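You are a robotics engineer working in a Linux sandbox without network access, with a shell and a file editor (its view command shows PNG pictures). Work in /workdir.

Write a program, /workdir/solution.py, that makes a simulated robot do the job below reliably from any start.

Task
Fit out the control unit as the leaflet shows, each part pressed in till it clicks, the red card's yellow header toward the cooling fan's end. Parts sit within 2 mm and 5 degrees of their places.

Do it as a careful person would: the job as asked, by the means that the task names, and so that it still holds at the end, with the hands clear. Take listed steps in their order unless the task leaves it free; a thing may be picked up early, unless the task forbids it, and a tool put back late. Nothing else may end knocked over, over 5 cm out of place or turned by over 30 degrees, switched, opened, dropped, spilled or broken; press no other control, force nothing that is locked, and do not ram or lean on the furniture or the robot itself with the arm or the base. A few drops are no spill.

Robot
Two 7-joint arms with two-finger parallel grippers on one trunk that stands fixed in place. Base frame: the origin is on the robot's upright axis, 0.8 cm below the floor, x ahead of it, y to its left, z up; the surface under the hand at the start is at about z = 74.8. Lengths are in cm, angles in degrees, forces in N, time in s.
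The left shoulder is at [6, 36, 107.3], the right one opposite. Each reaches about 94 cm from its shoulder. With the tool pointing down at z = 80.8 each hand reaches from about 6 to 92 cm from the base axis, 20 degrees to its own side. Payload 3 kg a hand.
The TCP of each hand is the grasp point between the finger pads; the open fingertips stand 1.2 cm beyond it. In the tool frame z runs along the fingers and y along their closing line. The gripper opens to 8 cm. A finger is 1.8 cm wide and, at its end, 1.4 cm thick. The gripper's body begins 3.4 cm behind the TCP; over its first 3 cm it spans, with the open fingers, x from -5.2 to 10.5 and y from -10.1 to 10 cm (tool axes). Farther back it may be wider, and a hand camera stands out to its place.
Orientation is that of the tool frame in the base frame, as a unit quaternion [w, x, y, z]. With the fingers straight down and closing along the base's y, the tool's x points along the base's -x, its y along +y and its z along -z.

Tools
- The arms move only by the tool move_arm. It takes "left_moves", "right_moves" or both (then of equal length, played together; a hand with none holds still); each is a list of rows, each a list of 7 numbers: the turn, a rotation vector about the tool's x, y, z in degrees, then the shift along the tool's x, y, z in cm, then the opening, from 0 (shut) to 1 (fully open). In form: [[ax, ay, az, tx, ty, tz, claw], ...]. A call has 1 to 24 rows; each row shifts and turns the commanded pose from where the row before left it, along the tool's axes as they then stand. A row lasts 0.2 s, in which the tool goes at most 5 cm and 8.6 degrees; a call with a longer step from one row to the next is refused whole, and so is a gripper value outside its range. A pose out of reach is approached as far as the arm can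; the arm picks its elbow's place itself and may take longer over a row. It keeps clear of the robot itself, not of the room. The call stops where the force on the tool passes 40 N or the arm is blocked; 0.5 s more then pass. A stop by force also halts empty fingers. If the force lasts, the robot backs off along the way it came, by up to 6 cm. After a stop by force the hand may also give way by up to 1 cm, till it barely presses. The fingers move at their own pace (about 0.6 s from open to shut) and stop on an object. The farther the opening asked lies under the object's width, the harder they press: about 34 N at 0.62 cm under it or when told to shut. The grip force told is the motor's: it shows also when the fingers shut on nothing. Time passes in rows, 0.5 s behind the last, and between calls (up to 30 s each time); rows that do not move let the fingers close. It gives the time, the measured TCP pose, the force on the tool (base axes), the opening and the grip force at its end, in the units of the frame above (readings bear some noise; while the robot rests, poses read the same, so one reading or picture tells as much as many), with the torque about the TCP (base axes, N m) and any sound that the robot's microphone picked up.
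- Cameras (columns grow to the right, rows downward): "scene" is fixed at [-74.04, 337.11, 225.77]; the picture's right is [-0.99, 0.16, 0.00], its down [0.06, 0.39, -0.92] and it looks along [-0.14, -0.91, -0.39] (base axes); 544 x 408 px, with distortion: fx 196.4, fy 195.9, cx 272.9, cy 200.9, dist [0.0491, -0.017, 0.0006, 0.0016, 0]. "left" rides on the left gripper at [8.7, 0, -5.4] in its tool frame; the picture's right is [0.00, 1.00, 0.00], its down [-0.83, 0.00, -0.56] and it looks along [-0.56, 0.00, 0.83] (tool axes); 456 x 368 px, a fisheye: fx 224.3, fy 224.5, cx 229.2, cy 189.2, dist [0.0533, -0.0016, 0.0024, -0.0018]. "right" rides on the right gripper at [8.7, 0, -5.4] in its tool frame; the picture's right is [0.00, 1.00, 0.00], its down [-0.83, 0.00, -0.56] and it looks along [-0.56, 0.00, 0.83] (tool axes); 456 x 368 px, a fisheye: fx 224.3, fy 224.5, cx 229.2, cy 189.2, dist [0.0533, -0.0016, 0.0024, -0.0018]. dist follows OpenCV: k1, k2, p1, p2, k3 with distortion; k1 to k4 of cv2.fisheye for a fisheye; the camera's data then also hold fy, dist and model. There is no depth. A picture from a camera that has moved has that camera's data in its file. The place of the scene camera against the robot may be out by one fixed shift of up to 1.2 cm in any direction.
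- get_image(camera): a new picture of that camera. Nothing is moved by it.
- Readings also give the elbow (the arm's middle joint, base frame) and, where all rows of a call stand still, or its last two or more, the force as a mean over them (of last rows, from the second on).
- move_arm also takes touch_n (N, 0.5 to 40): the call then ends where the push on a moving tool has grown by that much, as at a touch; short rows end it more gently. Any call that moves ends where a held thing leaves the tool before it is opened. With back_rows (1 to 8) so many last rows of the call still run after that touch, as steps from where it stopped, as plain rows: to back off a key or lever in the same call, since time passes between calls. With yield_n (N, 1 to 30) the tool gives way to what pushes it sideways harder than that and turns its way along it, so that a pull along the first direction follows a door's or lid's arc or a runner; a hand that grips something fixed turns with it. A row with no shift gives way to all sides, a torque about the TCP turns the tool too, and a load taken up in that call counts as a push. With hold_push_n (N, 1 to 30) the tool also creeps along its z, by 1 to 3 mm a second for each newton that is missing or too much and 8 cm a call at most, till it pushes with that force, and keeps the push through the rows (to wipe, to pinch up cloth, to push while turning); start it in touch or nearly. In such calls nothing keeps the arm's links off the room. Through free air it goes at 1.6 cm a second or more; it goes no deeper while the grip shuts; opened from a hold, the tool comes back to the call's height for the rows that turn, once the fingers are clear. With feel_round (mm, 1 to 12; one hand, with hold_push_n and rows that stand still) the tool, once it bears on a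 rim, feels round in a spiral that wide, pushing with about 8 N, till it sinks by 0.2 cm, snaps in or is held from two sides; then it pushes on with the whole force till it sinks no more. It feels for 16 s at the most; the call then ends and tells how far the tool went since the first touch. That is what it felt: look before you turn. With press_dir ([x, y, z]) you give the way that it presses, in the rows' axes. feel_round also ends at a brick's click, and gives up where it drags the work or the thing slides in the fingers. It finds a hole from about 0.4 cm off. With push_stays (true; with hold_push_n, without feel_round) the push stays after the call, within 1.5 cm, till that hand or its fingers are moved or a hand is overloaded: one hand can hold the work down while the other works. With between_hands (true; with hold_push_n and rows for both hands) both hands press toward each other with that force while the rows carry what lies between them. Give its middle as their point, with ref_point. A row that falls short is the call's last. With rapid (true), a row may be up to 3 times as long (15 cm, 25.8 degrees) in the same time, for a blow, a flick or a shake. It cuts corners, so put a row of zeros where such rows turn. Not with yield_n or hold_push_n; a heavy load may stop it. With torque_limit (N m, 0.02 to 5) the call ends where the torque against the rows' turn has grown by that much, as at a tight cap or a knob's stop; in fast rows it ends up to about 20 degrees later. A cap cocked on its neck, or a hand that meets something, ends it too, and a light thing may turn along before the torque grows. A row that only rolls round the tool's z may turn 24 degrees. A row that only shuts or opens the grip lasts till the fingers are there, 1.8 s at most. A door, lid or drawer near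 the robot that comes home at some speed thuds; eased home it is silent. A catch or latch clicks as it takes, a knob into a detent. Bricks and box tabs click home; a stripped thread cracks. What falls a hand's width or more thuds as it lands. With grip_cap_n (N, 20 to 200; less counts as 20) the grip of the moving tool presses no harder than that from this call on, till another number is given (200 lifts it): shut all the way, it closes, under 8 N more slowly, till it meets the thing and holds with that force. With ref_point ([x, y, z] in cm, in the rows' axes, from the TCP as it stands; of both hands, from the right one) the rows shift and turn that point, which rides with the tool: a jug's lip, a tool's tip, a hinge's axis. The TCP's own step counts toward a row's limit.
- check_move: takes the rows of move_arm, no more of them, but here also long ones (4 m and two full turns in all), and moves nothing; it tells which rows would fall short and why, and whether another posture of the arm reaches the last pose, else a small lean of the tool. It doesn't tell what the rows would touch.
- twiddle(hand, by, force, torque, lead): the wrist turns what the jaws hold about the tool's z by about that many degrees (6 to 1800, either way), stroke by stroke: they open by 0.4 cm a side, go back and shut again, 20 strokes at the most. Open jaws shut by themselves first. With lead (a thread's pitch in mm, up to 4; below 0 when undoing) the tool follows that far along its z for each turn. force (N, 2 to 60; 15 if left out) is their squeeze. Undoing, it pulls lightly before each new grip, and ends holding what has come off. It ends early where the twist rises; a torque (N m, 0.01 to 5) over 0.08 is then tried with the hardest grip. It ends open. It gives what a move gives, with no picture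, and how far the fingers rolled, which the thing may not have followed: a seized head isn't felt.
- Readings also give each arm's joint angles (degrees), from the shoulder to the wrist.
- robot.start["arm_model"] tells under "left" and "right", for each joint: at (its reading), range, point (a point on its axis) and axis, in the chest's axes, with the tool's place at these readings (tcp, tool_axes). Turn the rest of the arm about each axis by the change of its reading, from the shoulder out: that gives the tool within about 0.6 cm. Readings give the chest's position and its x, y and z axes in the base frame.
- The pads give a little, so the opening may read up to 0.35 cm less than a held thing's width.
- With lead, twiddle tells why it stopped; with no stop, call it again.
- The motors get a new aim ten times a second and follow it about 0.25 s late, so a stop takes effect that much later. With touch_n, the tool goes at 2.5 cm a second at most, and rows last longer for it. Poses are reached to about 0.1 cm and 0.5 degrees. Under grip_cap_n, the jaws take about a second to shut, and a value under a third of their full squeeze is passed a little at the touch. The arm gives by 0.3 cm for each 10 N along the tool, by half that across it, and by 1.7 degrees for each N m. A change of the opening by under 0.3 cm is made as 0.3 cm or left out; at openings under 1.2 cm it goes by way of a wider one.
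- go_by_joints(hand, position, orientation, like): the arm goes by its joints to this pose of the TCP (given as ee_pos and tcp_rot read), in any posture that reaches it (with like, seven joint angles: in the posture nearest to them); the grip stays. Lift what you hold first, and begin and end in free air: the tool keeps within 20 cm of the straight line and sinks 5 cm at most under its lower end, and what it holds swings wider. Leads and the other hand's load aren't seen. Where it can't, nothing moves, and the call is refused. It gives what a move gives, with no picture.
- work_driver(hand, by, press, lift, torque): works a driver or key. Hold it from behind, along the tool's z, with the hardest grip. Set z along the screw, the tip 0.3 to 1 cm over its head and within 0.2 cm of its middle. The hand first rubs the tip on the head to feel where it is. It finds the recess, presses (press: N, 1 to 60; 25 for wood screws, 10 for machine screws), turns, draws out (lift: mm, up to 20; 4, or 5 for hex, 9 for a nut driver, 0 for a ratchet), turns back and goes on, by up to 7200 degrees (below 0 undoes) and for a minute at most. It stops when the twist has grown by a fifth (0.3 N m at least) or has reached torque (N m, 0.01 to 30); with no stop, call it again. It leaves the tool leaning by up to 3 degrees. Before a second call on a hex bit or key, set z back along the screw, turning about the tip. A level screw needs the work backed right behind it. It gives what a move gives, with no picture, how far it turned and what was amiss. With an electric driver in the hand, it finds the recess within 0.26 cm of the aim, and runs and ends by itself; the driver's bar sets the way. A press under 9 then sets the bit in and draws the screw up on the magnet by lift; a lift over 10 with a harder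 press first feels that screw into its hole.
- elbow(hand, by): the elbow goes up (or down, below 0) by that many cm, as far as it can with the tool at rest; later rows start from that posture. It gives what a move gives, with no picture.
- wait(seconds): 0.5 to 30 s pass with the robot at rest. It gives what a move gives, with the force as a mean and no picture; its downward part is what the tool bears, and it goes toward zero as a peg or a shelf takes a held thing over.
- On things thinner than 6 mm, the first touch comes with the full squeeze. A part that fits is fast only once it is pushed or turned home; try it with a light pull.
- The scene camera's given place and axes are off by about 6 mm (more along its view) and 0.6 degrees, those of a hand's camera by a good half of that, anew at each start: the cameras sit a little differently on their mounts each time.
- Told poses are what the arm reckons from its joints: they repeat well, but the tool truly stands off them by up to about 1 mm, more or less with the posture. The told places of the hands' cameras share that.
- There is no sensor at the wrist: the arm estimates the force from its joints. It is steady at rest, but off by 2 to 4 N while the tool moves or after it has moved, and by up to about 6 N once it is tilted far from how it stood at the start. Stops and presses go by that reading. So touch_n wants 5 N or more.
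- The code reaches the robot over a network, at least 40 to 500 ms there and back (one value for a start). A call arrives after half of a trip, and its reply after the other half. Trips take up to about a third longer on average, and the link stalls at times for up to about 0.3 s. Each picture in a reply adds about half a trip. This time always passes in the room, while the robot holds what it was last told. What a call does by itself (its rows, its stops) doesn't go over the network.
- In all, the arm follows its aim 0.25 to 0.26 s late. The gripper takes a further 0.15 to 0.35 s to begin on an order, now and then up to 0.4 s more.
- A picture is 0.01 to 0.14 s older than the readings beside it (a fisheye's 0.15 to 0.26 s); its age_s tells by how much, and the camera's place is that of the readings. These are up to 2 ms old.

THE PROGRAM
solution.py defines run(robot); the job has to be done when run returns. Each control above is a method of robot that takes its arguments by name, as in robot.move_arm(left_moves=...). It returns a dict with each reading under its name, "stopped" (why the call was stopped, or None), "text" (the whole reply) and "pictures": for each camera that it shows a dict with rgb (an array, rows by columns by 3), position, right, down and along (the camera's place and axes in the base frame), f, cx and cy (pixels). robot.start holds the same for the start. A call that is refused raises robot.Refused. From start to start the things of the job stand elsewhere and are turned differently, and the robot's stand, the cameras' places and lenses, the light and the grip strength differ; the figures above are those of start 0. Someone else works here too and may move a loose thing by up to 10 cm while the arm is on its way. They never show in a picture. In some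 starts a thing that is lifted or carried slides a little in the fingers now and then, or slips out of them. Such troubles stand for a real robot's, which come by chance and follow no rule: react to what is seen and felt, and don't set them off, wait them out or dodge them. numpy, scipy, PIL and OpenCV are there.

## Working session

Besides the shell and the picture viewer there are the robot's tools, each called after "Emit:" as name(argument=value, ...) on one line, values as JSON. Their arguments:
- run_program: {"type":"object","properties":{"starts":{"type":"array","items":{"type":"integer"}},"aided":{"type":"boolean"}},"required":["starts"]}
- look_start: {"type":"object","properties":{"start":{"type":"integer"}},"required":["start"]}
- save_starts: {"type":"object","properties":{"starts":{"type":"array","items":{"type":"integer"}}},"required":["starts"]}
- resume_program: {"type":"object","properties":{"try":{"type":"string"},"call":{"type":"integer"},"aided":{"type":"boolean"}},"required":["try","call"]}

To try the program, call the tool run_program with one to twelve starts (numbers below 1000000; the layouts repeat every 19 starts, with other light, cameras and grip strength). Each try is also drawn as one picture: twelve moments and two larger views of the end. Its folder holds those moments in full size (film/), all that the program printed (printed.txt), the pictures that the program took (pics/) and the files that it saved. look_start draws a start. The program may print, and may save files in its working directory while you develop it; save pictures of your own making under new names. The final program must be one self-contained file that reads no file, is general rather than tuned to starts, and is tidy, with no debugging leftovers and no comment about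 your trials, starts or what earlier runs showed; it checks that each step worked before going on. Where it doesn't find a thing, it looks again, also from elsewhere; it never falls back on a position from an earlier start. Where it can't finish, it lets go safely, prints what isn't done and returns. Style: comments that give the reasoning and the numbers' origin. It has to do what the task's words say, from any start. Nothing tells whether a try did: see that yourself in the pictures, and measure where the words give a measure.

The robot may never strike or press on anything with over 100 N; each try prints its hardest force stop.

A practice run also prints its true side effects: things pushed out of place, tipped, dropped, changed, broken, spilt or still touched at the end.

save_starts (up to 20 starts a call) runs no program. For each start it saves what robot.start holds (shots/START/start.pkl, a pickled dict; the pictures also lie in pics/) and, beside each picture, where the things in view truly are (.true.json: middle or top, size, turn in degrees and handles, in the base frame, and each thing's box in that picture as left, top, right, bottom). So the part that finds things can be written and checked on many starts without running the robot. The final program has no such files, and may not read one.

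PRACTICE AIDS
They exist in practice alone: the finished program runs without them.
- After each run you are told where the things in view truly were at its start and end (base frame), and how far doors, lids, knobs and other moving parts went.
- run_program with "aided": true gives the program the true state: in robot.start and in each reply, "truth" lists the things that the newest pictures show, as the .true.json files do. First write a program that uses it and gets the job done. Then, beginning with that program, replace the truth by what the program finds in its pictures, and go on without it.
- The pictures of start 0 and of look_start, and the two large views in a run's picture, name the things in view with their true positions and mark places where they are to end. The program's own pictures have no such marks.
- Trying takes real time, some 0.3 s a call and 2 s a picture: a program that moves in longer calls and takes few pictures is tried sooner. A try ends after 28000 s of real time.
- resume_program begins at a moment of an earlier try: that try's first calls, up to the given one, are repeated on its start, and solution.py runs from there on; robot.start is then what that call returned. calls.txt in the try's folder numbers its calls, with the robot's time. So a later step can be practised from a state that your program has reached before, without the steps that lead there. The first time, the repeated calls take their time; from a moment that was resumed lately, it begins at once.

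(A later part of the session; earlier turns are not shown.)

```bash
cd /workdir && cat src/80_plan.py src/85_handle.py
```

```text
# ------------------------------------------------------------------- planning

PLAY = 0.6  # between each finger and a part that it passes; less will do in a tight place
PAD_POINTS = np.array(list(itertools.product(np.linspace(-PAD, PAD, 9), [0], np.linspace(-0.4, FINGERTIP, 9))))
AXES = [sign * axis for axis in (X, Y, Z) for sign in (1, -1)]
SQUARE_TURNS = [frame(x, z) for x, z in itertools.product(AXES, AXES) if x @ z == 0]


@dataclass(eq=False)
class Grasp:
    pose: np.ndarray  # of the tool, in the part's frame
    width: float
    cost: float = 0.0

    def hand(self, play=PLAY):
        return padded_hand(self.width + 2 * play)


@dataclass(eq=False)
class Hold:
    """An arm that has a part in a grasp, with the part in a certain pose."""
    arm: Arm
    grasp: Grasp
    part: np.ndarray
    play: float = PLAY
    cost: float = 0.0

    @property
    def tool(self):
        return self.part @ self.grasp.pose


@dataclass
class Route:
    first: Hold
    last: Hold
    meeting: np.ndarray  # the part's pose as it passes from hand to hand; None if one hand keeps it
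    cost: float
    to_seat: bool = False


def grasps_of(kind, scale):
    """The ways to take a part between the pads, from any side, straight or leaning about the closing line.

    From the top the pads go as far down as the socket allows. From elsewhere they leave that much
    of the top free for the other hand, and stop 0.2 cm short of the far face, which lies on the bench.
    """
    half, hold = scale * np.array(kind.size) / 2, scale * kind.hold
    below_top = np.clip(half[2] - hold - 0.3, 0.9 - half[2], 0.85)
    grasps = []
    for square, lean in itertools.product(SQUARE_TURNS, (0, 15, -15, 30, -30, 43)):
        across, closing, approach = square[:3, :3].T
        if kind is CARD and (approach[2] >= 0 or not closing[1]):
            continue
        pose = square @ turn(Y * lean)
        pad = place(pose, PAD_POINTS)
        depth = hold - half[2] if approach[2] < 0 else below_top if approach[2] else min(half @ abs(approach) - 0.2, 0.85)
        origin = approach * (depth - (pad @ approach).max())
        if across[2]:
            origin += Z * (below_top - pad[:, 2].max())
        else:  # the middle of what the pads cover lies on the part's axis, so that a push does not tip it
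            origin -= across * (pad[(pad + origin) @ approach > -half @ abs(approach)] @ across).mean()
        middle, width = span_of(kind, scale, closing)
        grasps.append(Grasp(shift(origin + middle * closing) @ pose, width, (abs(lean) / 20) ** 1.5 + 2 * abs(closing[2])))
    return grasps


def span_of(kind, scale, closing):
    """The middle and the width of what the pads meet when they close along this line."""
    ends = np.vstack([solid.vertices(scale) for solid in kind.solids[:1 if kind is CARD else None]]) @ closing
    return (ends.max() + ends.min()) / 2, np.ptp(ends)


def free_spots(scene, but=None):
    """Places on the bench with much room round them, which both hands reach; the best first."""
    spots = np.array([shift(x, y, scene.height) for x in range(36, 73, 3) for y in range(-33, 34, 3)])
    room = Boxes([np.eye(4)], [(0.1, 0.1, 6)]).at(spots).gap(scene.obstacles(but), 8)
    room = np.minimum(room, scene.inset(spots[:, :3, 3]))
    chosen = []
    for i in np.argsort(0.1 * np.linalg.norm(spots[:, :2, 3] - (50, 0), axis=1) - room):
        if room[i] > 3 and len(chosen) < 7 and all(distance(spots[i], spot)[0] > 6 for spot in chosen):
            chosen.append(spots[i])
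    return chosen


class Planner:
    """Finds a way for one part from where it is, on the bench or in a hand, toward its seat."""

    def __init__(self, body, thing, more_obstacles=Boxes()):
        self.body, self.scene, self.thing = body, body.scene, thing
        self.grasps = grasps_of(thing.kind, self.scene.scale)
        self.obstacles = self.scene.obstacles(but=thing) + more_obstacles

    @cached_property
    def spots(self):
        return free_spots(self.scene, but=self.thing)

    def holds(self, grasps, poses, costs=0.0):
        """Each way to hold the part in one of these poses, with the hand coming straight from above."""
        found = []
        for grasp, (pose, cost) in itertools.product(grasps, zip(poses, np.broadcast_to(costs, len(poses)))):
            tool = pose @ grasp.pose
            for play in (PLAY, 0.25) if tool[2, 2] < -0.7 else ():
                hand = grasp.hand(play)
                hover = self.body.hover(hand + self.thing.boxes.at(inverse(grasp.pose)), tool)
                gaps = hand.at(np.linspace(tool, hover, 5)).gap(self.obstacles, 1.0)
                gap = min(gaps.min(), gaps[-1] - 0.3, hand[6:].at(tool).lowest() - self.scene.height)
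                if gap > 0.03:
                    tight = 3 * max(0.6 - gap, 0) + 6 * (PLAY - play)
                    found.append((Hold(None, grasp, pose, play, cost + grasp.cost + tight), tool, hover))
                    break
        holds = []
        for arm in self.body.arms if found else ():
            strains = arm.kinematics.solve(np.array([f[1:] for f in found]).reshape(-1, 4, 4))[1].reshape(-1, 2).max(1)
            holds += [replace(hold, arm=arm, cost=hold.cost + s) for (hold, _, _), s in zip(found, strains) if np.isfinite(s)]
        return holds

    def picks(self, pose):
        return self.holds(self.grasps, [pose])

    def seat_poses(self, seat):
        return self.scene.board @ seated_pose(seat, self.scene.scale) @ np.array(symmetries(seat.kind))

    def bench_poses(self, upright):
        """Poses of the part on the free spots, upright or not, and their costs."""
        turns = np.array([t for t in SQUARE_TURNS if (t[2, 2] > 0) == upright and (t[0, 0] or t[0, 1] > 0)])
        turns[:, 2, 3] = -self.thing.boxes.at(turns).lowest()
        poses = np.array([spot @ t for spot in self.spots for t in turns]).reshape(-1, 4, 4)
        free = self.thing.boxes.at(poses).gap(self.obstacles) > 1.5
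        return poses[free], np.repeat(0.5 * np.arange(len(self.spots)), len(turns))[free]

    def can_pass(self, giving, taking):
        """Whether the taking hand can come and the giving hand can leave without touching the other."""
        def along(grasp):
            return grasp.pose @ np.array([shift(0, 0, -back) for back in (0, 0.5, 1, 2, 4, 7)])

        return min(a.hand().at(along(a)).gap((b.hand() + b.hand(0)).at(b.pose), 0.5).min()
                   for a, b in ((giving, taking), (taking, giving))) > 0.02

    def meeting(self, first, last):
        """The best pose for the part to pass from hand to hand, low over a free spot, and its cost.

        The hands lean toward each other by equal amounts, each from its own side.
        """
        giving, taking = first.grasp.pose[:3, 2], last.grasp.pose[:3, 2]
        down = giving + taking if giving @ taking > -0.95 else first.grasp.pose[:3, 0]
        level = frame(-first.arm.sign * Y, -Z) @ inverse(frame(giving - taking, down))
        ways = list(itertools.product(enumerate(self.spots[:5]), (0, 25, -25, 50, -50), (0, 25, -25, 90, -90, 180)))
        poses = np.array([spot @ turn(Z * heading) @ turn(Y * roll) @ level for (_, spot), heading, roll in ways])
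        hands = first.grasp.hand().at(first.grasp.pose) + last.grasp.hand().at(last.grasp.pose)
        poses = self.body.hover(hands + self.thing.boxes, poses)
        cost = np.array([0.5 * rank + abs(heading) / 25 + min(abs(roll), 50) / 25 for (rank, _), heading, roll in ways])
        cost[self.body.clearance(hands, poses, self.obstacles) < ROOM] = np.inf
        for hold in (first, last):
            tools = poses @ hold.grasp.pose
            cost[tools[:, 2, 2] > 0.1] = np.inf
            if np.isfinite(cost).any():
                cost[np.isfinite(cost)] += hold.arm.kinematics.solve(tools[np.isfinite(cost)])[1]
        return poses[cost.argmin()], cost.min()

    def connect(self, firsts, poses, costs=0.0):
        """The cheapest route from one of these holds to one of these poses of the part, or None."""
        grasps = list(dict.fromkeys(self.grasps + [hold.grasp for hold in firsts]))
        lasts = self.holds(grasps, poses, costs)
        best, meetings = None, {}
        for first, last in sorted(itertools.product(firsts, lasts), key=lambda pair: pair[0].cost + pair[1].cost):
            meeting, cost = None, first.cost + last.cost
            if best and best.cost <= cost:
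                break
            if first.arm is not last.arm and self.spots:
                pair = first, last.grasp
                if pair not in meetings:
                    meetings[pair] = self.meeting(first, last) if self.can_pass(first.grasp, last.grasp) else (None, np.inf)
                meeting, cost = meetings[pair][0], cost + meetings[pair][1]
            elif first.arm is not last.arm or first.grasp is not last.grasp:
                continue
            if cost < (best.cost if best else np.inf):
                best = Route(first, last, meeting, cost)
        return best

    def route(self, seat, arm=None):
        """The way to the seat; with none, or no way there, to a free spot, where the part can be taken anew.

        With an arm given, the part is in that hand already.
        """
        if arm:
            firsts = [Hold(arm, Grasp(inverse(self.thing.pose), arm.opening), arm.pose @ self.thing.pose)]
        else:
            firsts = self.picks(self.thing.pose)
        route = seat and self.connect(firsts, self.seat_poses(seat))
        if route:
            return replace(route, to_seat=True)
        for upright in (bool(seat), not seat):  # from upright, any grasp by the top can be had
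            route = self.connect(firsts, *self.bench_poses(upright))
            if route:
                return route
        raise Trouble(f"there is no way to move the {self.thing.kind.name}")


# ------------------------------------------------------------- handling parts

TOUCH = 8    # N; the force reading is off by up to 4 N in motion
PRESS = 30   # N; push fits take up to 25 N


def close_on(arm, width):
    """Shut the fingers; tells whether they hold something of this width. The pads give by up to 0.35 cm."""
    arm.grip(0)
    if abs(arm.opening - width + 0.08) < 0.3:
        return True
    print("   close_on", round(arm.opening, 2), round(width, 2))  # DEV
    arm.grip(max(arm.opening, width) + 2 * PLAY)
    return False


def release(arm, play=PLAY):
    arm.grip(arm.opening + 2 * play)
    thing, arm.load = arm.load, None
    return thing


def take_load(scene, arm, thing, pose):
    """Note that the arm now holds the thing that was in this pose; the pads have centred it and turned it square."""
    pose = inverse(arm.pose) @ pose
    closing = max(AXES, key=lambda axis: pose[1, :3] @ axis)
    pose = pose @ turn(Rotation.align_vectors([pose[1, :3]], [closing])[0].as_rotvec(degrees=True))
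    pose[1, 3] = -span_of(thing.kind, scene.scale, closing)[0]
    arm.load = replace(thing, pose=pose)


def pick(body, hold, thing):
    """Take a part off the bench, after a last look at it from right above."""
    scene, arm, grasp, name = body.scene, hold.arm, hold.grasp, thing.kind.name
    body.travel(arm, body.hover(grasp.hand(), hold.tool), opening=grasp.width + 2 * hold.play)
    view = arm.look()
    agreed = refit(scene, thing, [view] + thing.views * (thing.kind is CARD), (5, 3, 2))
    print("   pick", arm.side, round(agreed, 2), np.round(difference(hold.part, thing.pose), 2))  # DEV
    if agreed < 0.35 or (distance(hold.part, thing.pose) > (0.7, 10)).any():
        raise Trouble(f"the {name} is no longer where it was")
    goal = thing.pose @ grasp.pose
    arm.move(body.hover(grasp.hand(), goal))
    if not arm.move(goal, step=0.5, touch_n=TOUCH) and distance(arm.pose, goal)[0] > 0.5:
        raise Trouble(f"the hand touched something on its way down to the {name}")
    if not close_on(arm, grasp.width):
        raise Trouble(f"the fingers missed the {name}")
    scene.things.remove(thing)
    take_load(scene, arm, thing, thing.pose)
    body.rise(arm)


def fit_load(scene, view, start):
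    """Fit the held part's pose in the tool frame to a picture; it can only slide and turn in the pads' plane."""
    bare = copy(view)
    bare.held = Boxes()
    leeway = leeway_along(start[:3, :3], (0.1, 0.03, 0.1), (0.3, 2, 0.3))
    pose, agreed = fit_pose([bare], view.arm.load.kind.outlined, scene.scale, view.tool @ start, leeway, (6, 4, 2))
    return inverse(view.tool) @ pose, agreed


def measure_load(body, arm):
    """See how the part sits in the fingers, with the bare bench behind it."""
    scene, load = body.scene, arm.load
    if arm.pose[2, 2] > -0.8:
        # The camera's line of sight through the part meets the bench some 10 cm behind the hand.
        poses = body.hover(arm.boxes(), np.array([spot @ turn(Z * heading) @ TOOL_DOWN @ shift(10, 0, 0)
                                                  for spot in free_spots(scene) for heading in range(0, 360, 30)]))
        cost = body.effort(arm, poses, arm.boxes())
        if np.isfinite(cost).any():
            body.travel(arm, poses[cost.argmin()])
    pose, agreed = fit_load(scene, arm.look(), load.pose)
    print("   load", arm.side, round(agreed, 2), np.round(pose[:3, 3] - load.pose[:3, 3], 2), np.round(difference(np.eye(4), pose @ inverse(load.pose))[3:], 1))  # DEV
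    if agreed > 0.4:
        load.pose = pose


def hand_over(body, route):
    """Pass the part to the other hand."""
    giver, taker, grasp = route.first.arm, route.last.arm, route.last.grasp
    name = giver.load.kind.name
    body.travel(giver, route.meeting @ route.first.grasp.pose)
    goal = giver.pose @ giver.load.pose @ grasp.pose
    body.travel(taker, goal @ shift(0, 0, -12), meeting=True, opening=grasp.width + 2 * PLAY)
    taken = (taker.move(goal @ shift(0, 0, -3), step=3) and taker.move(goal, step=0.5, touch_n=TOUCH)
             and close_on(taker, grasp.width))
    if taken:
        part = giver.pose @ giver.load.pose
        take_load(body.scene, taker, release(giver), part)
    leaver = giver if taken else taker
    leaver.move(leaver.aim @ shift(0, 0, -10), step=3)
    body.park(leaver)
    if not taken:
        raise Trouble(f"the {taker.side} hand could not take the {name} over")


def put_down(body, hold):
    """Set the part down on a free spot, after a look that it is still free."""
    scene, arm = body.scene, hold.arm
    body.travel(arm, body.hover(arm.boxes(), hold.tool))
    view = arm.look()
    reach = max(hold.arm.load.kind.outlined[0].size) / 2 + 1.5
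    spot = shift(*hold.part[:2, 3], scene.height)
    points = place(spot, [(*(r * bearing), 0) for bearing in BEARINGS for r in (reach / 3, 2 * reach / 3, reach)])
    if (view.sample(view.likeness("bench"), view.pixels(points))[view.sees(points)] < 0.2).sum() > 6:
        scene.things.append(Thing(None, spot, Boxes([np.eye(4)], [(reach, reach, 6)]), {}))
        return
    arm.move(raised(hold.tool, 0.8), step=0.5, touch_n=TOUCH) and arm.move(raised(hold.tool, -0.6), step=0.12, touch_n=5)
    pose = arm.pose @ arm.load.pose
    scene.things.append(replace(release(arm, hold.play), pose=pose))
    body.rise(arm)


def sight_board(scene, view):
    """The board's pose as this picture shows it. What is off in this arm's posture is off alike for its tool."""
    board, agreed = fit_pose([view], LANDMARKS, scene.scale, scene.board, leeway_along(np.eye(3), (0.5, 0.5, 0.1), (0, 0, 1)),
                             (5, 3, 2), scene.fitted_boxes().at(scene.board))
    print("   board", round(agreed, 2), np.round(difference(scene.board, board), 2))  # DEV
    if agreed < 0.5:
        raise Trouble("the board is no longer where it was")
    scene.board = raised(board, scene.board[2, 3] - board[2, 3])
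    return board


def press_in(arm, home, entry):
    """Lower the part to its seat and press it home; tells whether it clicked there."""
    def height():
        return arm.pose[2, 3] - home[2, 3]

    def press(**options):
        arm.stay(4, hold_push_n=PRESS, press_dir=(-arm.aim[2, :3]).tolist(), **options)
        print("   press", options, round(height(), 2), arm.link.clicks - clicks, np.round(difference(home, arm.pose)[:2], 2), arm.reading("ft_force"))  # DEV

    clicks = arm.link.clicks
    if not arm.move(raised(home, entry + 0.7), step=0.5, touch_n=TOUCH):
        return False
    arm.move(raised(home, -0.5), step=0.15, touch_n=6)
    print("   touch", round(height(), 2), arm.link.clicks - clicks, np.round(difference(home, arm.pose), 2))  # DEV
    if arm.link.clicks == clicks and height() < 0.55 * entry:  # it has gone in and rests on the catch
        press()
    if arm.link.clicks == clicks and height() < entry + 0.4:
        press(feel_round=4)
    if arm.link.clicks == clicks and height() < 0.55 * entry:
        press()
    return arm.link.clicks > clicks and abs(height()) < 0.45


def insert(body, hold, seat):
    """Line the part up with its seat by sight and press it in."""
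    scene, arm = body.scene, hold.arm
    on_board = inverse(scene.board) @ hold.part
    body.travel(arm, body.hover(arm.boxes(), hold.tool))
    for _ in range(2):
        view = arm.look()
        pose, agreed = fit_load(scene, view, arm.load.pose)
        print("   load at seat", round(agreed, 2), np.round(pose[:3, 3] - arm.load.pose[:3, 3], 2), np.round(difference(np.eye(4), pose @ inverse(arm.load.pose))[3:], 1))  # DEV
        home = sight_board(scene, view) @ on_board @ inverse(arm.load.pose)
        arm.move(body.hover(arm.boxes(), home))
        if press_in(arm, home, scene.scale * seat.entry):
            release(arm, hold.play)
            scene.fitted.append(seat)
            body.rise(arm)
            return
        body.rise(arm)
    raise Trouble(f"the {seat.kind.name} did not click in")
```

```bash
cd /workdir && cat src/90_job.py dev/rec.py dev/build.sh dev/calls.py dev/pics.py dev/ed.py
```

```text
# -------------------------------------------------------------------- the job

class Job:
    """Takes each part to its seat, one step at a time, and starts afresh from any step that goes wrong."""

    def __init__(self, robot):
        self.scene = Scene()
        self.body = Body(robot, self.scene)
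        self.surveys = 0
        self.tried = []  # where a part was looked for

    def holder(self):
        """The arm that has a part in its fingers, if any."""
        for arm in self.body.arms:
            arm.check_load()
        return next((arm for arm in self.body.arms if arm.load), None)

    def find(self, kind):
        """A part of this kind, examined. Of several, those not tried yet come first, then the likeliest."""
        def doubt(thing):
            at_edge = self.scene.inset([thing.pose[:3, 3]])[0] < 1.5  # it may be a bit of the floor
            return thing.misfits[kind] + at_edge + sum(np.linalg.norm(thing.pose[:2, 3] - spot) < 2 for spot in self.tried)

        for _ in range(4):
            candidates = [thing for thing in self.scene.things if thing.kind is kind]
            if candidates:
                likeliest = min(candidates, key=doubt)
                self.tried.append(likeliest.pose[:2, 3])
                thing = examine(self.body, likeliest)
                if thing:
                    return thing
        raise Trouble(f"no {kind.name} is in sight")

    def carry_on(self, arm, seat=None):
        """Bring the part in this hand a step nearer to its seat or, without one, to a free spot on the bench."""
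        measure_load(self.body, arm)
        route = Planner(self.body, arm.load).route(seat, arm)
        print("   route", route.first.arm.side, route.last.arm.side, route.to_seat, round(route.cost, 1), self.body.link.reply["time"])  # DEV
        if route.meeting is not None:
            hand_over(self.body, route)
        elif route.to_seat:
            insert(self.body, route.last, seat)
        else:
            put_down(self.body, route.last)

    def empty_hands(self):
        for _ in range(5):
            if self.holder():
                self.carry_on(self.holder())

    def move_aside(self, thing):
        thing = examine(self.body, thing)
        if thing:
            print(f"Moving the {thing.kind.name} to where there is more room.")
            pick(self.body, Planner(self.body, thing).route(None).first, thing)
            self.empty_hands()

    def hemmed_in_by(self, seat):
        """The parts that lie so near the board that no hand could take them once this seat is filled."""
        scene = self.scene
        # The margin covers the error of a place that was only seen from afar.
        unit = scene.fitted_boxes([seat]).at(scene.board).grown(0.4)
        wanted = [s.kind for s in SEATS if s not in scene.fitted and s != seat]

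        def hemmed_in(thing):
            now, later = Planner(self.body, thing), Planner(self.body, thing, unit)
            return any(not later.picks(pose) and now.picks(pose) for pose in lookalike_poses(thing.kind, thing.pose))

        return [t for t in scene.things if t.kind in wanted and t.boxes.at(t.pose).gap(unit, 12) < 12 and hemmed_in(t)]

    def fetch(self, seat):
        """Pick up a part for this seat, or else make room for that."""
        for thing in self.hemmed_in_by(seat):
            self.move_aside(thing)
        thing = self.find(seat.kind)
        planner = Planner(self.body, thing)
        neighbours = [t for t in self.scene.things if t.kind and t is not thing and distance(t.pose, thing.pose)[0] < 7]
        if neighbours and not planner.picks(thing.pose):
            self.move_aside(min(neighbours, key=lambda t: distance(t.pose, thing.pose)[0]))
        else:
            pick(self.body, planner.route(seat).first, thing)

    def take_stock(self):
        """Put down what is held and look the whole bench over, each time from other places."""
        self.empty_hands()
        self.surveys += 1
        survey(self.body, (-4, 0, 4)[self.surveys % 3])

    def fill(self, seat):
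        """Get a part into this seat; tells whether that was done."""
        stale, self.tried = not self.scene.calibrated, []
        for _ in range(16):
            try:
                if stale:
                    self.take_stock()
                stale = False
                if self.holder():
                    self.carry_on(self.holder(), seat)
                else:
                    self.fetch(seat)
            except Trouble as trouble:
                print(f"{seat.kind.name}: {trouble}; looking again.")
                stale = True
                if "in sight" in str(trouble): return False  # DEV
            if seat in self.scene.fitted:
                return True
        return False

    def finish(self):
        """Let go safely and take the hands away."""
        for step in (self.empty_hands, *(partial(self.body.park, arm) for arm in self.body.arms)):
            try:
                step()
            except Trouble as trouble:
                print(f"At the end: {trouble}.")


def run(robot):
    job = Job(robot)
    for seat in SEATS:
        if not job.fill(seat):
            print("FAILED", seat.kind.name); job.empty_hands(); continue  # DEV
            break
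        print(f"The {seat.kind.name} is in.", job.body.link.reply["time"])
    job.finish()
    missing = [seat.kind.name for seat in SEATS if seat not in job.scene.fitted]
    print("Not fitted: " + ", ".join(missing) if missing else "All parts are fitted.")


# DEV: record all calls
import pickle as _pk, time as _tm, builtins as _bi
_log=open('log.txt','w'); _state={}
def print(*a,**k):
    n=_state['rec']._n if 'rec' in _state else 0
    _bi.print(f'[{n}]',*a,file=_log,flush=True)
    if not str(a[0]).startswith('   ') and ' is in.' not in str(a[0]): _bi.print(f'[{n}]',*a)
class _Rec:
    def __init__(s,r):
        s._r=r; s.start=r.start; s.Refused=r.Refused; s._f=open('rec.pkl','wb'); _pk.dump(('start',{},r.start),s._f); s._n=0; _state['rec']=s
    def __getattr__(s,n):
        def f(**k):
            s._n+=1
            try: out=getattr(s._r,n)(**k)
            except s._r.Refused as e:
                _pk.dump((n,k,str(e)),s._f); print('REFUSED',n,str(e)[:200]); raise
            keep=out
            if n=='get_image' and 'job' in _state:
                j=_state['job']; sc=j.scene; a=[a for a in j.body.arms if a.side==k['camera']][0]
                keep=dict(out,dev=dict(mount=np.array(a.mount),palette=a.palette,board=sc.board,scale=sc.scale,fitted=[SEATS.index(x) for x in sc.fitted],
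                    load=a.load and (KINDS.index(a.load.kind),a.load.pose),things=[(t.kind and KINDS.index(t.kind),t.pose,t.boxes.halves) for t in sc.things]))
            _pk.dump((n,k,keep),s._f); s._f.flush()
            if out.get('heard') and out['heard']!='snap': print('HEARD',out['heard'])
            if out.get('stopped') and not k.get('touch_n') and not k.get('hold_push_n'): print('STOP',out['stopped'][:150])
            return out
        return f
_init=Job.__init__
def _hook(self,robot):
    _init(self,robot); _state['job']=self
Job.__init__=_hook
_run=run
def run(robot):
    t=_tm.process_time()
    _run(_Rec(robot))
    print('cpu',round(_tm.process_time()-t))
#!/bin/bash
cd /workdir
if [ "$1" = final ]; then cat src/*.py | grep -v '# DEV' > solution.py; else cat src/*.py dev/rec.py > solution.py; fi
python3 -m pyflakes solution.py 2>/dev/null; python3 -c "import ast;ast.parse(open('/workdir/solution.py').read())"; wc -l solution.py
exec(open('/workdir/dev/off.py').read())
run,a,b=sys.argv[1],int(sys.argv[2]),int(sys.argv[3])
for i,(n,k,r) in enumerate(records(run)):
    if i>b: break
    if i<a: continue
    if isinstance(r,str): print(i,n,'REFUSED',r[:100]); continue
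    if n=='get_image': print(i,'image',k['camera']); continue
    h='left' if 'left_moves' in k or k.get('hand')=='left' else 'right'
    rows=k.get(h+'_moves',[])
    print(i,n[:4],h[0],len(rows),{x:y for x,y in k.items() if x in('touch_n','hold_push_n','feel_round')},'t',r['time'],r[h+'_ee_pos'],'F',r[h+'_ft_force'],'o',r[h+'_opening'],r.get('heard') or '',(r['stopped'] or '')[:110])
exec(open('/workdir/dev/off.py').read())
# pics.py run ncols scale idx... : pictures with the board and load models drawn on
def dev_views(run,want=None):
    rs=records(run); start=next(rs)[2]; link=Link(FakeRobot(start))
    for i,(n,k,r) in enumerate(rs,1):
        if isinstance(r,str): continue
        if n!='get_image': link.reply=r; continue
        if want is not None and i>max(want): return
        if want is not None and i not in want: continue
        cur=link.reply; link.reply=start; a=Arm(link,k['camera']); link.reply=cur
        d=r.get('dev'); sc=Scene()
        if d:
            a.mount,a.palette=d['mount'],d['palette']; sc.board,sc.scale=d['board'],d['scale']; sc.fitted=[SEATS[j] for j in d['fitted']]
            if d['load']: kd=KINDS[d['load'][0]]; a.load=Thing(kd,d['load'][1],boxes_of(kd.solids,sc.scale),{})
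            sc.things=[Thing(None if t[0] is None else KINDS[t[0]],t[1],Boxes([np.eye(4)],t[2]) if t[0] is None else boxes_of(KINDS[t[0]].solids,sc.scale),{}) for t in d['things']]
        v=View(r['pictures'][k['camera']],a); v.index=i; v.truth=r.get('truth',[]); v.scene=sc
        yield v
def overlay(v,sc=1,dots=True):
    im=cv2.resize(np.clip(v.rgb,0,255).astype(np.uint8),None,fx=sc,fy=sc,interpolation=cv2.INTER_CUBIC); s=v.scene; b=copy(v); b.held=Boxes()
    def draw(view,solids,pose,col):
        for _,_,px,_ in visible_outlines(view,solids,pose,s.scale,Boxes()):
            for p in px: cv2.circle(im,tuple(np.round((p+.5)*sc-.5).astype(int).tolist()),0 if sc<2 else 1,col,-1)
    if dots and v.arm.palette is not None:
        draw(v,LANDMARKS,s.board,(255,255,0))
        if v.arm.load: draw(b,v.arm.load.kind.outlined,v.tool@v.arm.load.pose,(255,0,255))
        for t in s.things:
            if t.kind: draw(v,t.kind.outlined,t.pose,(0,255,255))
    im=np.ascontiguousarray(im[::-1,::-1]); cv2.putText(im,str(v.index),(4,18),0,.6,(255,255,255),2)
    return im
if __name__=='__main__' and len(sys.argv)>4:
    sheet([overlay(v,float(sys.argv[3])) for v in dev_views(sys.argv[1],[int(x) for x in sys.argv[4:]])],int(sys.argv[2]),flip=False)
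def sub(path, old, new, count=1):
    path='/workdir/src/'+path if not path.startswith('/') else path
    s=open(path).read()
    assert old in s, (path, old)
    open(path,'w').write(s.replace(old,new,count))
def between(path,a,b,new):
    path='/workdir/src/'+path
    s=open(path).read(); i=s.index(a); j=s.index(b,i) if b else len(s)
    open(path,'w').write(s[:i]+new+s[j:])
```

```bash
cd /workdir && cat dev/off.py; head -30 runs/013_start0/log.txt; python3 dev/calls.py 013_start0 40 75
```

```text
"""offline helpers: load src modules, replay recorded pictures as Views"""
import glob, pickle, sys, time, json, os
for _f in sorted(glob.glob('/workdir/src/*.py')): exec(compile(open(_f).read(),_f,'exec'))
np.set_printoptions(precision=2,suppress=True,linewidth=170)
def records(run):
    f=open(f'/workdir/runs/{run}/rec.pkl','rb')
    while True:
        try: yield pickle.load(f)
        except (EOFError,pickle.UnpicklingError): return
class FakeRobot:
    class Refused(Exception): pass
    def __init__(s,start): s.start=start
def load(run,limit=10**9):
    rs=records(run); start=next(rs)[2]; link=Link(FakeRobot(start)); arms={h:Arm(link,h) for h in('left','right')}; views=[]; truth={}
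    for i,(n,k,r) in enumerate(rs):
        if isinstance(r,str): continue
        for t in r.get('truth',[]): truth[(t['name'],tuple(t['centre']))]=t
        if n=='get_image':
            v=View(r['pictures'][k['camera']],arms[k['camera']]); v.index=i+1; views.append(v)
            if len(views)>=limit: break
        elif n!='check_move': link.reply=r
    return link,arms,views,list(truth.values())
def sheet(ims,nc,path='/workdir/view/a.png',sc=1,flip=True):
    ims=[np.clip(i,0,255).astype(np.uint8) for i in ims]
    ims=[np.dstack([i]*3) if i.ndim==2 else i for i in ims]
    ims=[cv2.resize(np.ascontiguousarray(i[::-1,::-1] if flip else i),None,fx=sc,fy=sc,interpolation=cv2.INTER_AREA if sc<1 else cv2.INTER_CUBIC) for i in ims]
    while len(ims)%nc: ims.append(ims[0]*0)
    cv2.imwrite(path,np.vstack([np.hstack(ims[i:i+nc]) for i in range(0,len(ims),nc)])[...,::-1])
def masks(v):
    out=v.rgb*0+110
    for c,col in(('white',(255,255,255)),('black',(0,0,0)),('warm',(255,120,0)),('blue',(0,0,255)),('green',(0,200,0))): out[v.likeness(c)>.5]=col
    return out
def crop(v,im,p,r=24,sc=4):
    u=v.pixels(np.array(p,float)); return cv2.resize(cv2.getRectSubPix(np.clip(im,0,255).astype(np.uint8),(2*r,2*r),(round(float(u[0]))-.5,round(float(u[1]))-.5)),None,fx=sc,fy=sc,interpolation=cv2.INTER_NEAREST)
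[44]    examine orange relay [0.01  nan] 0.31
[46]    examine orange relay [0.01 0.28] 0.51
[48]    pick left 1.0 [ 0.   -0.05  0.04 -0.24 -0.   -0.  ]
[51] STOP stopped in row 1 (left hand): the force on the tool passed its limit at 40 N (the readings are from after the stop); the commanded pose is now the mea
[53]    load left 0.17 [-0.1  -0.02 -0.13] [ 0.  -1.4 -0. ]
[53]    route left right True 0.0 105.5
[63]    load right 0.02 [ 0.    0.   -0.02] [0.  0.1 0. ]
[63]    route right right True 0.0 130.4
[65]    load at seat 0.15 [ 0.07 -0.    0.09] [ 0.   0.1 -0. ]
[65]    board 0.81 [-0.02  0.    0.04  0.    0.   -0.05]
[68]    touch 0.94 0 [-0.09  0.14 -0.94 -0.19 -0.19  0.  ]
[69]    press {'feel_round': 4} 0.79 0 [-0.16  0.26] [3.3, 0.7, 6.2]
[71]    load at seat 0.15 [-0.03  0.   -0.06] [ 0.  -0.1 -0. ]
[71]    board 0.76 [ 0.03 -0.03  0.03  0.    0.   -0.04]
[74]    touch 0.79 0 [-0.07 -0.06 -0.79 -0.09  0.05  0.28]
[75]    press {'feel_round': 4} -0.48 0 [0.19 0.08] [2.1, 0.1, -1.0]
[76]    press {} -1.76 0 [ 0.13 -0.04] [-1.6, -2.8, 14.3]
[77] orange relay: the right hand was stopped on its way up; looking again.
[78]    load right 0.19 [0.07 0.   0.12] [-0. -0.  0.]
[78]    route right left False 0.5 175.7
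[83]    close_on 0.0 3.01
[86] orange relay: the left hand could not take the orange relay over; looking again.
[88]    load right 0.0 [ 0.  0. -0.] [0. 0. 0.]
[88]    route right left False 0.5 209.2
[93]    close_on 0.0 3.01
[96] orange relay: the left hand could not take the orange relay over; looking again.
[98]    load right 0.0 [0. 0. 0.] [ 0. -0.  0.]
[98]    route right left False 0.5 241.5
[103]    close_on 0.0 3.01
[106] orange relay: the left hand could not take the orange relay over; looking again.
40 image right
41 move r 24 {} t 82.1 [36.43, -43.0, 101.59] F [0.7, 0.9, -0.9] o 7.99  
42 move r 6 {} t 84.1 [31.98, -54.0, 104.03] F [1.0, 0.1, -1.1] o 7.99  
43 move l 10 {} t 86.9 [58.09, 38.37, 88.27] F [0.0, 1.3, -0.8] o 7.99  
44 image left
45 move l 18 {} t 91.9 [65.85, 38.4, 88.29] F [0.5, 0.5, -1.1] o 7.99  
46 image left
47 move l 17 {} t 97.4 [61.56, 43.76, 83.85] F [1.7, 0.0, -1.5] o 4.19  
48 image left
49 move l 1 {} t 98.8 [61.53, 43.64, 83.86] F [1.3, 0.3, -1.9] o 4.19  
50 move l 16 {'touch_n': 8} t 102.8 [61.59, 43.64, 76.34] F [-0.3, 0.9, -1.0] o 4.19  
51 move l 1 {} t 104.0 [61.58, 43.65, 76.35] F [-0.3, 1.6, -1.3] o 2.97  stopped in row 1 (left hand): the force on the tool passed its limit at 40 N (the readings are from after the 
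52 move l 4 {} t 105.5 [61.53, 43.64, 84.12] F [0.4, 1.6, -2.8] o 2.9  
53 image left
54 move l 19 {} t 110.9 [51.0, -29.36, 87.59] F [-1.8, 1.1, -1.0] o 2.9  
55 move r 17 {} t 115.7 [50.98, -39.81, 97.39] F [1.0, 1.0, -1.6] o 4.19  
56 move r 3 {} t 117.0 [50.9, -33.43, 91.16] F [1.3, -1.1, 0.0] o 4.19  
57 move r 6 {'touch_n': 8} t 119.0 [50.96, -31.32, 88.96] F [0.8, -0.3, -1.0] o 4.19  
58 move r 1 {} t 120.3 [50.99, -31.33, 88.98] F [4.5, -0.2, -1.2] o 2.94  
59 move l 1 {} t 121.4 [51.06, -29.36, 87.58] F [-1.7, 0.4, -0.6] o 4.09  
60 move l 4 {} t 123.0 [51.0, -22.31, 94.59] F [-0.8, 1.5, -0.1] o 4.09  
61 move l 20 {} t 127.8 [31.92, 53.95, 104.02] F [0.5, 0.8, -1.8] o 4.09  
62 move r 9 {} t 130.4 [56.98, -42.9, 86.43] F [0.7, 0.8, -1.9] o 2.9  
63 image right
64 move r 11 {} t 134.1 [55.24, -1.63, 86.43] F [0.5, 1.0, -1.9] o 2.9  
65 image right
66 move r 1 {} t 135.5 [55.25, -1.66, 86.43] F [0.9, 1.0, -1.4] o 2.9  
67 move r 9 {'touch_n': 8} t 138.0 [55.25, -1.65, 82.29] F [1.6, 0.3, -0.6] o 2.9  
68 move r 14 {'touch_n': 6} t 140.4 [55.28, -1.63, 81.52] F [1.9, -0.1, -0.8] o 2.9  stopped in row 8 (right hand): the force on the tool changed by as much as was asked; the commanded pose now l
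69 move r 4 {'hold_push_n': 30, 'feel_round': 4} t 157.6 [55.17, -1.54, 81.37] F [3.3, 0.7, 6.2] o 2.94  
70 move r 3 {} t 159.0 [55.06, -1.6, 85.98] F [0.8, -0.1, -1.1] o 2.94  
71 image right
72 move r 1 {} t 160.4 [55.44, -1.76, 86.33] F [0.8, 0.5, -1.6] o 2.94  
73 move r 9 {'touch_n': 8} t 162.9 [55.48, -1.67, 82.17] F [1.3, 0.1, -1.3] o 2.94  
74 move r 14 {'touch_n': 6} t 165.3 [55.5, -1.65, 81.36] F [0.8, 0.1, -0.2] o 2.94  stopped in row 8 (right hand): the force on the tool changed by as much as was asked; the commanded pose now l
75 move r 4 {'hold_push_n': 30, 'feel_round': 4} t 172.6 [55.32, -1.88, 80.09] F [2.1, 0.1, -1.0] o 2.94  stopped in row 4 (right hand): it sank and bears again, or is held from two sides; the commanded pose is now t
```

```bash
cd /workdir && cat runs/013_start6/log.txt | cut -c1-150 | head -150
```

```text
[44]    examine orange relay [0.01  nan] 0.26
[46]    examine orange relay [0.01 0.29] 0.39
[48]    pick left 1.0 [ 0.   -0.04  0.03 -0.06  0.   -0.  ]
[53]    load left 0.76 [-0.06  0.04 -0.03] [ 0.  -1.2  0. ]
[53]    route left right True 0.3 105.1
[63]    load right 1.0 [0.02 0.01 0.04] [ 0. -0.  0.]
[63]    route right right True 0.3 128.5
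[65]    load at seat 0.91 [-0.    0.01  0.02] [-0.  -0.4 -0. ]
[65]    board 0.91 [ 0.01 -0.01  0.01  0.    0.    0.05]
[68]    touch 0.66 0 [ 0.03 -0.01 -0.66  0.02 -0.11  0.06]
[69]    press {'feel_round': 4} 0.08 1 [0.04 0.04] [0.6, -0.8, 1.0]
[71] The orange relay is in. 148.3
[74]    examine blue relay [0.38  nan] 0.22
[76]    pick left 0.97 [ 0.   -0.03 -0.08  0.14  0.   -0.  ]
[81]    load left 0.86 [ 0.06  0.03 -0.04] [-0.  -0.7  0.2]
[81]    route left right True 0.6 168.7
[95]    load right 0.99 [ 0.06  0.03 -0.04] [-0.1  0.2  0.1]
[95]    route right right True 0.0 201.3
[97]    load at seat 0.97 [-0.    0.    0.01] [-0.2  0.1  0.1]
[97]    board 0.85 [ 0.02  0.03  0.05  0.    0.   -0.05]
[100]    touch 0.66 0 [-0.19 -0.01 -0.63 -0.06  0.13  0.17]
[101]    press {'feel_round': 4} 0.12 0 [0.1  0.09] [2.0, -2.5, 1.5]
[102]    press {} -0.0 1 [0.11 0.05] [-12.2, -10.1, 26.5]
[104] blue relay: the right hand was stopped on its way up; looking again.
[104] The blue relay is in. 223.0
[108]    examine orange relay [0.3 nan] 0.33
[110]    pick left 1.0 [ 0.   -0.02 -0.09  0.28  0.   -0.  ]
[115]    load left 0.97 [-0.05  0.03 -0.02] [-0.   0.3 -0. ]
[115]    route left right True 0.0 246.5
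[129]    load right 0.99 [ 0.03  0.02 -0.02] [-0.  -0.3  0. ]
[129]    route right right True 0.0 278.2
[131]    load at seat 0.99 [0.04 0.   0.  ] [-0.   0.6  0. ]
[131]    board 0.78 [-0.04 -0.02  0.01  0.    0.    0.02]
[134]    touch 0.61 0 [-0.01 -0.01 -0.61 -0.25  0.02  0.06]
[135]    press {'feel_round': 4} 0.3 0 [0.14 0.06] [1.1, -2.8, -0.9]
[136]    press {} -0.01 1 [0.04 0.  ] [-13.1, -9.3, 26.9]
[138] orange relay: the right hand was stopped on its way up; looking again.
[138] The orange relay is in. 299.9
[141]    examine encoder module [  nan  0.   -0.02   nan] 0.57
[143]    examine encoder module [  nan  0.   -0.03 -0.01] 0.52
[145]    examine encoder module [ 0.2   0.   -0.02 -0.01] 0.68
[147]    pick right 1.0 [ 0.   -0.03  0.    0.16 -0.   -0.  ]
[152]    load right 0.8 [ 0.02  0.01 -0.03] [0.1 0.  0.1]
[152]    route right left True 0.0 326.4
[162]    load left 0.94 [ 0.04  0.04 -0.04] [ 0.   1.  -0.1]
[162]    route left left True 0.0 350.9
[164]    load at seat 0.88 [-0.    0.    0.01] [ 0.  -0.3 -0. ]
[164]    board 0.9 [0.01 0.02 0.03 0.   0.   0.  ]
[167]    touch 0.8 0 [ 0.02  0.01 -0.8  -0.53 -0.09  0.1 ]
[168]    press {'feel_round': 4} 0.07 1 [0.13 0.09] [-1.0, 1.5, -0.3]
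[170] The encoder module is in. 373.8
[173]    examine cooling fan [1.99  nan] 0.54
[175]    pick right 0.89 [-0.   -0.01  0.    0.    0.   -0.01]
[180]    load right 0.84 [-0.05  0.    0.07] [ 0.1 -2.9 -0. ]
[180]    route right right True 0.6 394.8
[182]    load at seat 0.31 [-0.1   0.01  0.14] [ 0.  -1.9  0. ]
[182]    board 0.86 [ 0.09  0.05  0.04  0.    0.   -0.27]
[185]    touch 0.64 0 [-0.17 -0.02 -0.65  0.3  -0.21 -0.  ]
[186]    press {'feel_round': 4} 0.41 1 [-0.08  0.03] [-1.1, 0.2, 0.8]
[188] The cooling fan is in. 413.5
[190]    examine yellow fuse [ nan 0.    nan 0.02] 0.21
[192]    examine yellow fuse [0.23 0.    nan 0.03] 0.41
[194]    pick left 1.0 [ 0.   -0.09 -0.   -0.06  0.    0.  ]
[199]    load left 0.93 [-0.02 -0.   -0.04] [-0.  -0.3 -0. ]
[199]    route left right True 0.0 435.2
[210]    load right 1.0 [0.03 0.02 0.05] [-0.   0.2  0.1]
[210]    route right right True 0.0 462.8
[212]    load at seat 0.76 [0.02 0.   0.01] [-0.1  0.3  0. ]
[212]    board 0.98 [-0.09 -0.15 -0.03  0.    0.    0.18]
[215]    touch 0.68 0 [-0.06  0.   -0.68 -0.06 -0.15 -0.05]
[216]    press {'feel_round': 4} 0.07 1 [-0.08 -0.04] [-0.2, -1.1, 2.7]
[218] The yellow fuse is in. 483.4
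[224]    examine red fuse [-0.01   nan -0.     nan] 0.3
[226]    examine red fuse [-0.01 -0.01 -0.    0.5 ] 0.34
[228]    pick left 1.0 [ 0.   -0.02 -0.03  0.22  0.    0.  ]
[233]    load left 0.97 [-0.04  0.   -0.06] [ 0.  -0.1 -0. ]
[233]    route left right True 0.8 519.3
[243]    load right 1.0 [ 0.04  0.01 -0.01] [ 0.   0.5 -0. ]
[243]    route right right True 0.8 541.1
[245]    load at seat 0.67 [0.01 0.   0.  ] [-0.   0.2  0. ]
[245]    board 0.94 [ 0.01  0.06  0.05  0.    0.   -0.  ]
[248]    touch 0.63 0 [-0.01 -0.01 -0.63 -0.11  0.01 -0.07]
[249]    press {'feel_round': 4} -0.04 1 [-0.11 -0.02] [-0.7, -1.6, -0.1]
[251] The red fuse is in. 561.9
[254]    examine blue fuse [ 0.02   nan   nan -0.02] 0.22
[257]    examine blue fuse [ 0.01  0.36  0.05 -0.03] 0.35
[260]    pick right 1.0 [ 0.    0.    0.01 -0.05  0.   -0.  ]
[265]    load right 1.0 [ 0.03 -0.    0.  ] [-0.  -1.4  0. ]
[265]    route right left True 0.8 595.6
[278]    load left 0.25 [ 0.06  0.01 -0.  ] [-0.   0.3  0. ]
[278]    route left left True 0.8 626.8
[280]    load at seat 0.22 [-0.03  0.   -0.12] [ 0.   0.5 -0. ]
[280]    board 0.93 [-0.01  0.03  0.05  0.    0.    0.03]
[283]    touch 1.12 0 [ 0.02 -0.06 -1.12  0.11  0.2   0.13]
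[284]    press {'feel_round': 4} 0.29 1 [-0.19 -0.  ] [1.8, -0.2, 0.2]
[286] The blue fuse is in. 642.1
[289]    examine board pillar [ 1.17 -1.05] 0.52
[293]    pick left 0.9 [ 0.    0.09 -0.05 -1.77  0.    0.  ]
[298]    load left 0.3 [-0.03  0.01 -0.06] [ 0.  -0.5  0. ]
[298]    route left right True 0.0 669.5
[308]    load right 0.64 [ 0.    0.02 -0.09] [ 0.1  0.7 -0. ]
[308]    route right right True 0.0 694.7
[310]    load at seat 0.68 [ 0.02 -0.    0.01] [-0.  -0.1  0. ]
[310]    board 0.91 [ 0.02  0.    0.04  0.    0.   -0.09]
[313]    touch 0.52 0 [-0.01  0.01 -0.52  0.1   0.13 -0.27]
[314]    press {'feel_round': 4} -0.01 1 [0.02 0.04] [-0.2, -0.8, 0.6]
[316] The board pillar is in. 713.6
[318]    examine board pillar [ 1.12 -1.02] 0.53
[324]    pick left 0.81 [ 0.    0.14  0.13  1.27  0.   -0.  ]
[329]    load left 0.6 [ 0.05  0.   -0.  ] [-0.  -1.9  0. ]
[329]    route left right True 0.0 741.9
[342]    load right 0.57 [0.04 0.03 0.04] [ 0.2  0.  -0. ]
[342]    route right right True 0.0 770.1
[344]    load at seat 0.59 [ 0.   -0.01  0.03] [ 0.  -0.9  0. ]
[344]    board 0.85 [ 0.02 -0.02 -0.02  0.    0.   -0.01]
[347]    touch 0.19 0 [ 0.08  0.   -0.19 -0.17  0.02 -0.06]
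[348]    press {} 0.04 1 [ 0.12 -0.  ] [-7.9, -7.5, 28.8]
[350] board pillar: the right hand was stopped on its way up; looking again.
[350] The board pillar is in. 785.1
[353]    examine board pillar [ 1.19 -1.13] 0.47
[357]    pick left 0.79 [ 0.    0.18 -0.14  0.47  0.   -0.  ]
[362]    load left 0.55 [-0.04  0.   -0.11] [-0. -1.  0.]
[362]    route left right True 0.0 808.5
[378]    load right 0.63 [0.01 0.01 0.02] [ 0.  -0.1 -0. ]
[378]    route right right True 0.0 846.2
[380]    load at seat 0.67 [ 0.03  0.01 -0.03] [0.1 0.4 0. ]
[380]    board 0.86 [ 0.03  0.    0.05  0.    0.   -0.06]
[383]    touch -0.03 0 [-0.01 -0.05  0.03  0.06 -0.21 -0.16]
[384]    press {} -0.15 1 [-0.03 -0.04] [-13.5, -10.6, 29.6]
[386] board pillar: the right hand was stopped on its way up; looking again.
[386] The board pillar is in. 861.0
[390]    examine board pillar [ 1.12 -1.05] 0.65
[392]    pick left 0.96 [ 0.    0.12  0.14 -0.32  0.    0.  ]
[397]    load left 0.6 [-0.    0.   -0.07] [-0.  -1.7  0. ]
[397]    route left right True 0.0 883.2
[410]    load right 0.6 [0.02 0.01 0.04] [ 0.  -0.2 -0. ]
[410]    route right right True 0.0 913.5
[412]    load at seat 0.6 [0.01 0.01 0.01] [ 0.1 -0.6  0. ]
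[412]    board 0.81 [ 0.02  0.02  0.    0.    0.   -0.11]
[415]    touch 0.09 0 [ 0.07  0.01 -0.09 -0.19 -0.07  0.1 ]
[416]    press {} -0.1 1 [ 0.   -0.06] [-9.8, -5.5, 28.5]
[418] board pillar: the right hand was stopped on its way up; looking again.
[418] The board pillar is in. 928.3
[421]    examine logic card [nan nan] 0.84
[423]    examine logic card [ 0.96 -0.15] 0.74
[425]    pick right 0.98 [-0.02 -0.01  0.01 -0.02 -0.27 -0.15]
[430]    load right 0.96 [-0.    0.01 -0.01] [ 0.1  0.  -0.1]
[430]    route right right True 0.0 949.6
[432]    load at seat 0.79 [ 0.03  0.   -0.02] [0. 0. 0.]
[432]    board 0.87 [-0.05 -0.03  0.03  0.    0.    0.18]
```

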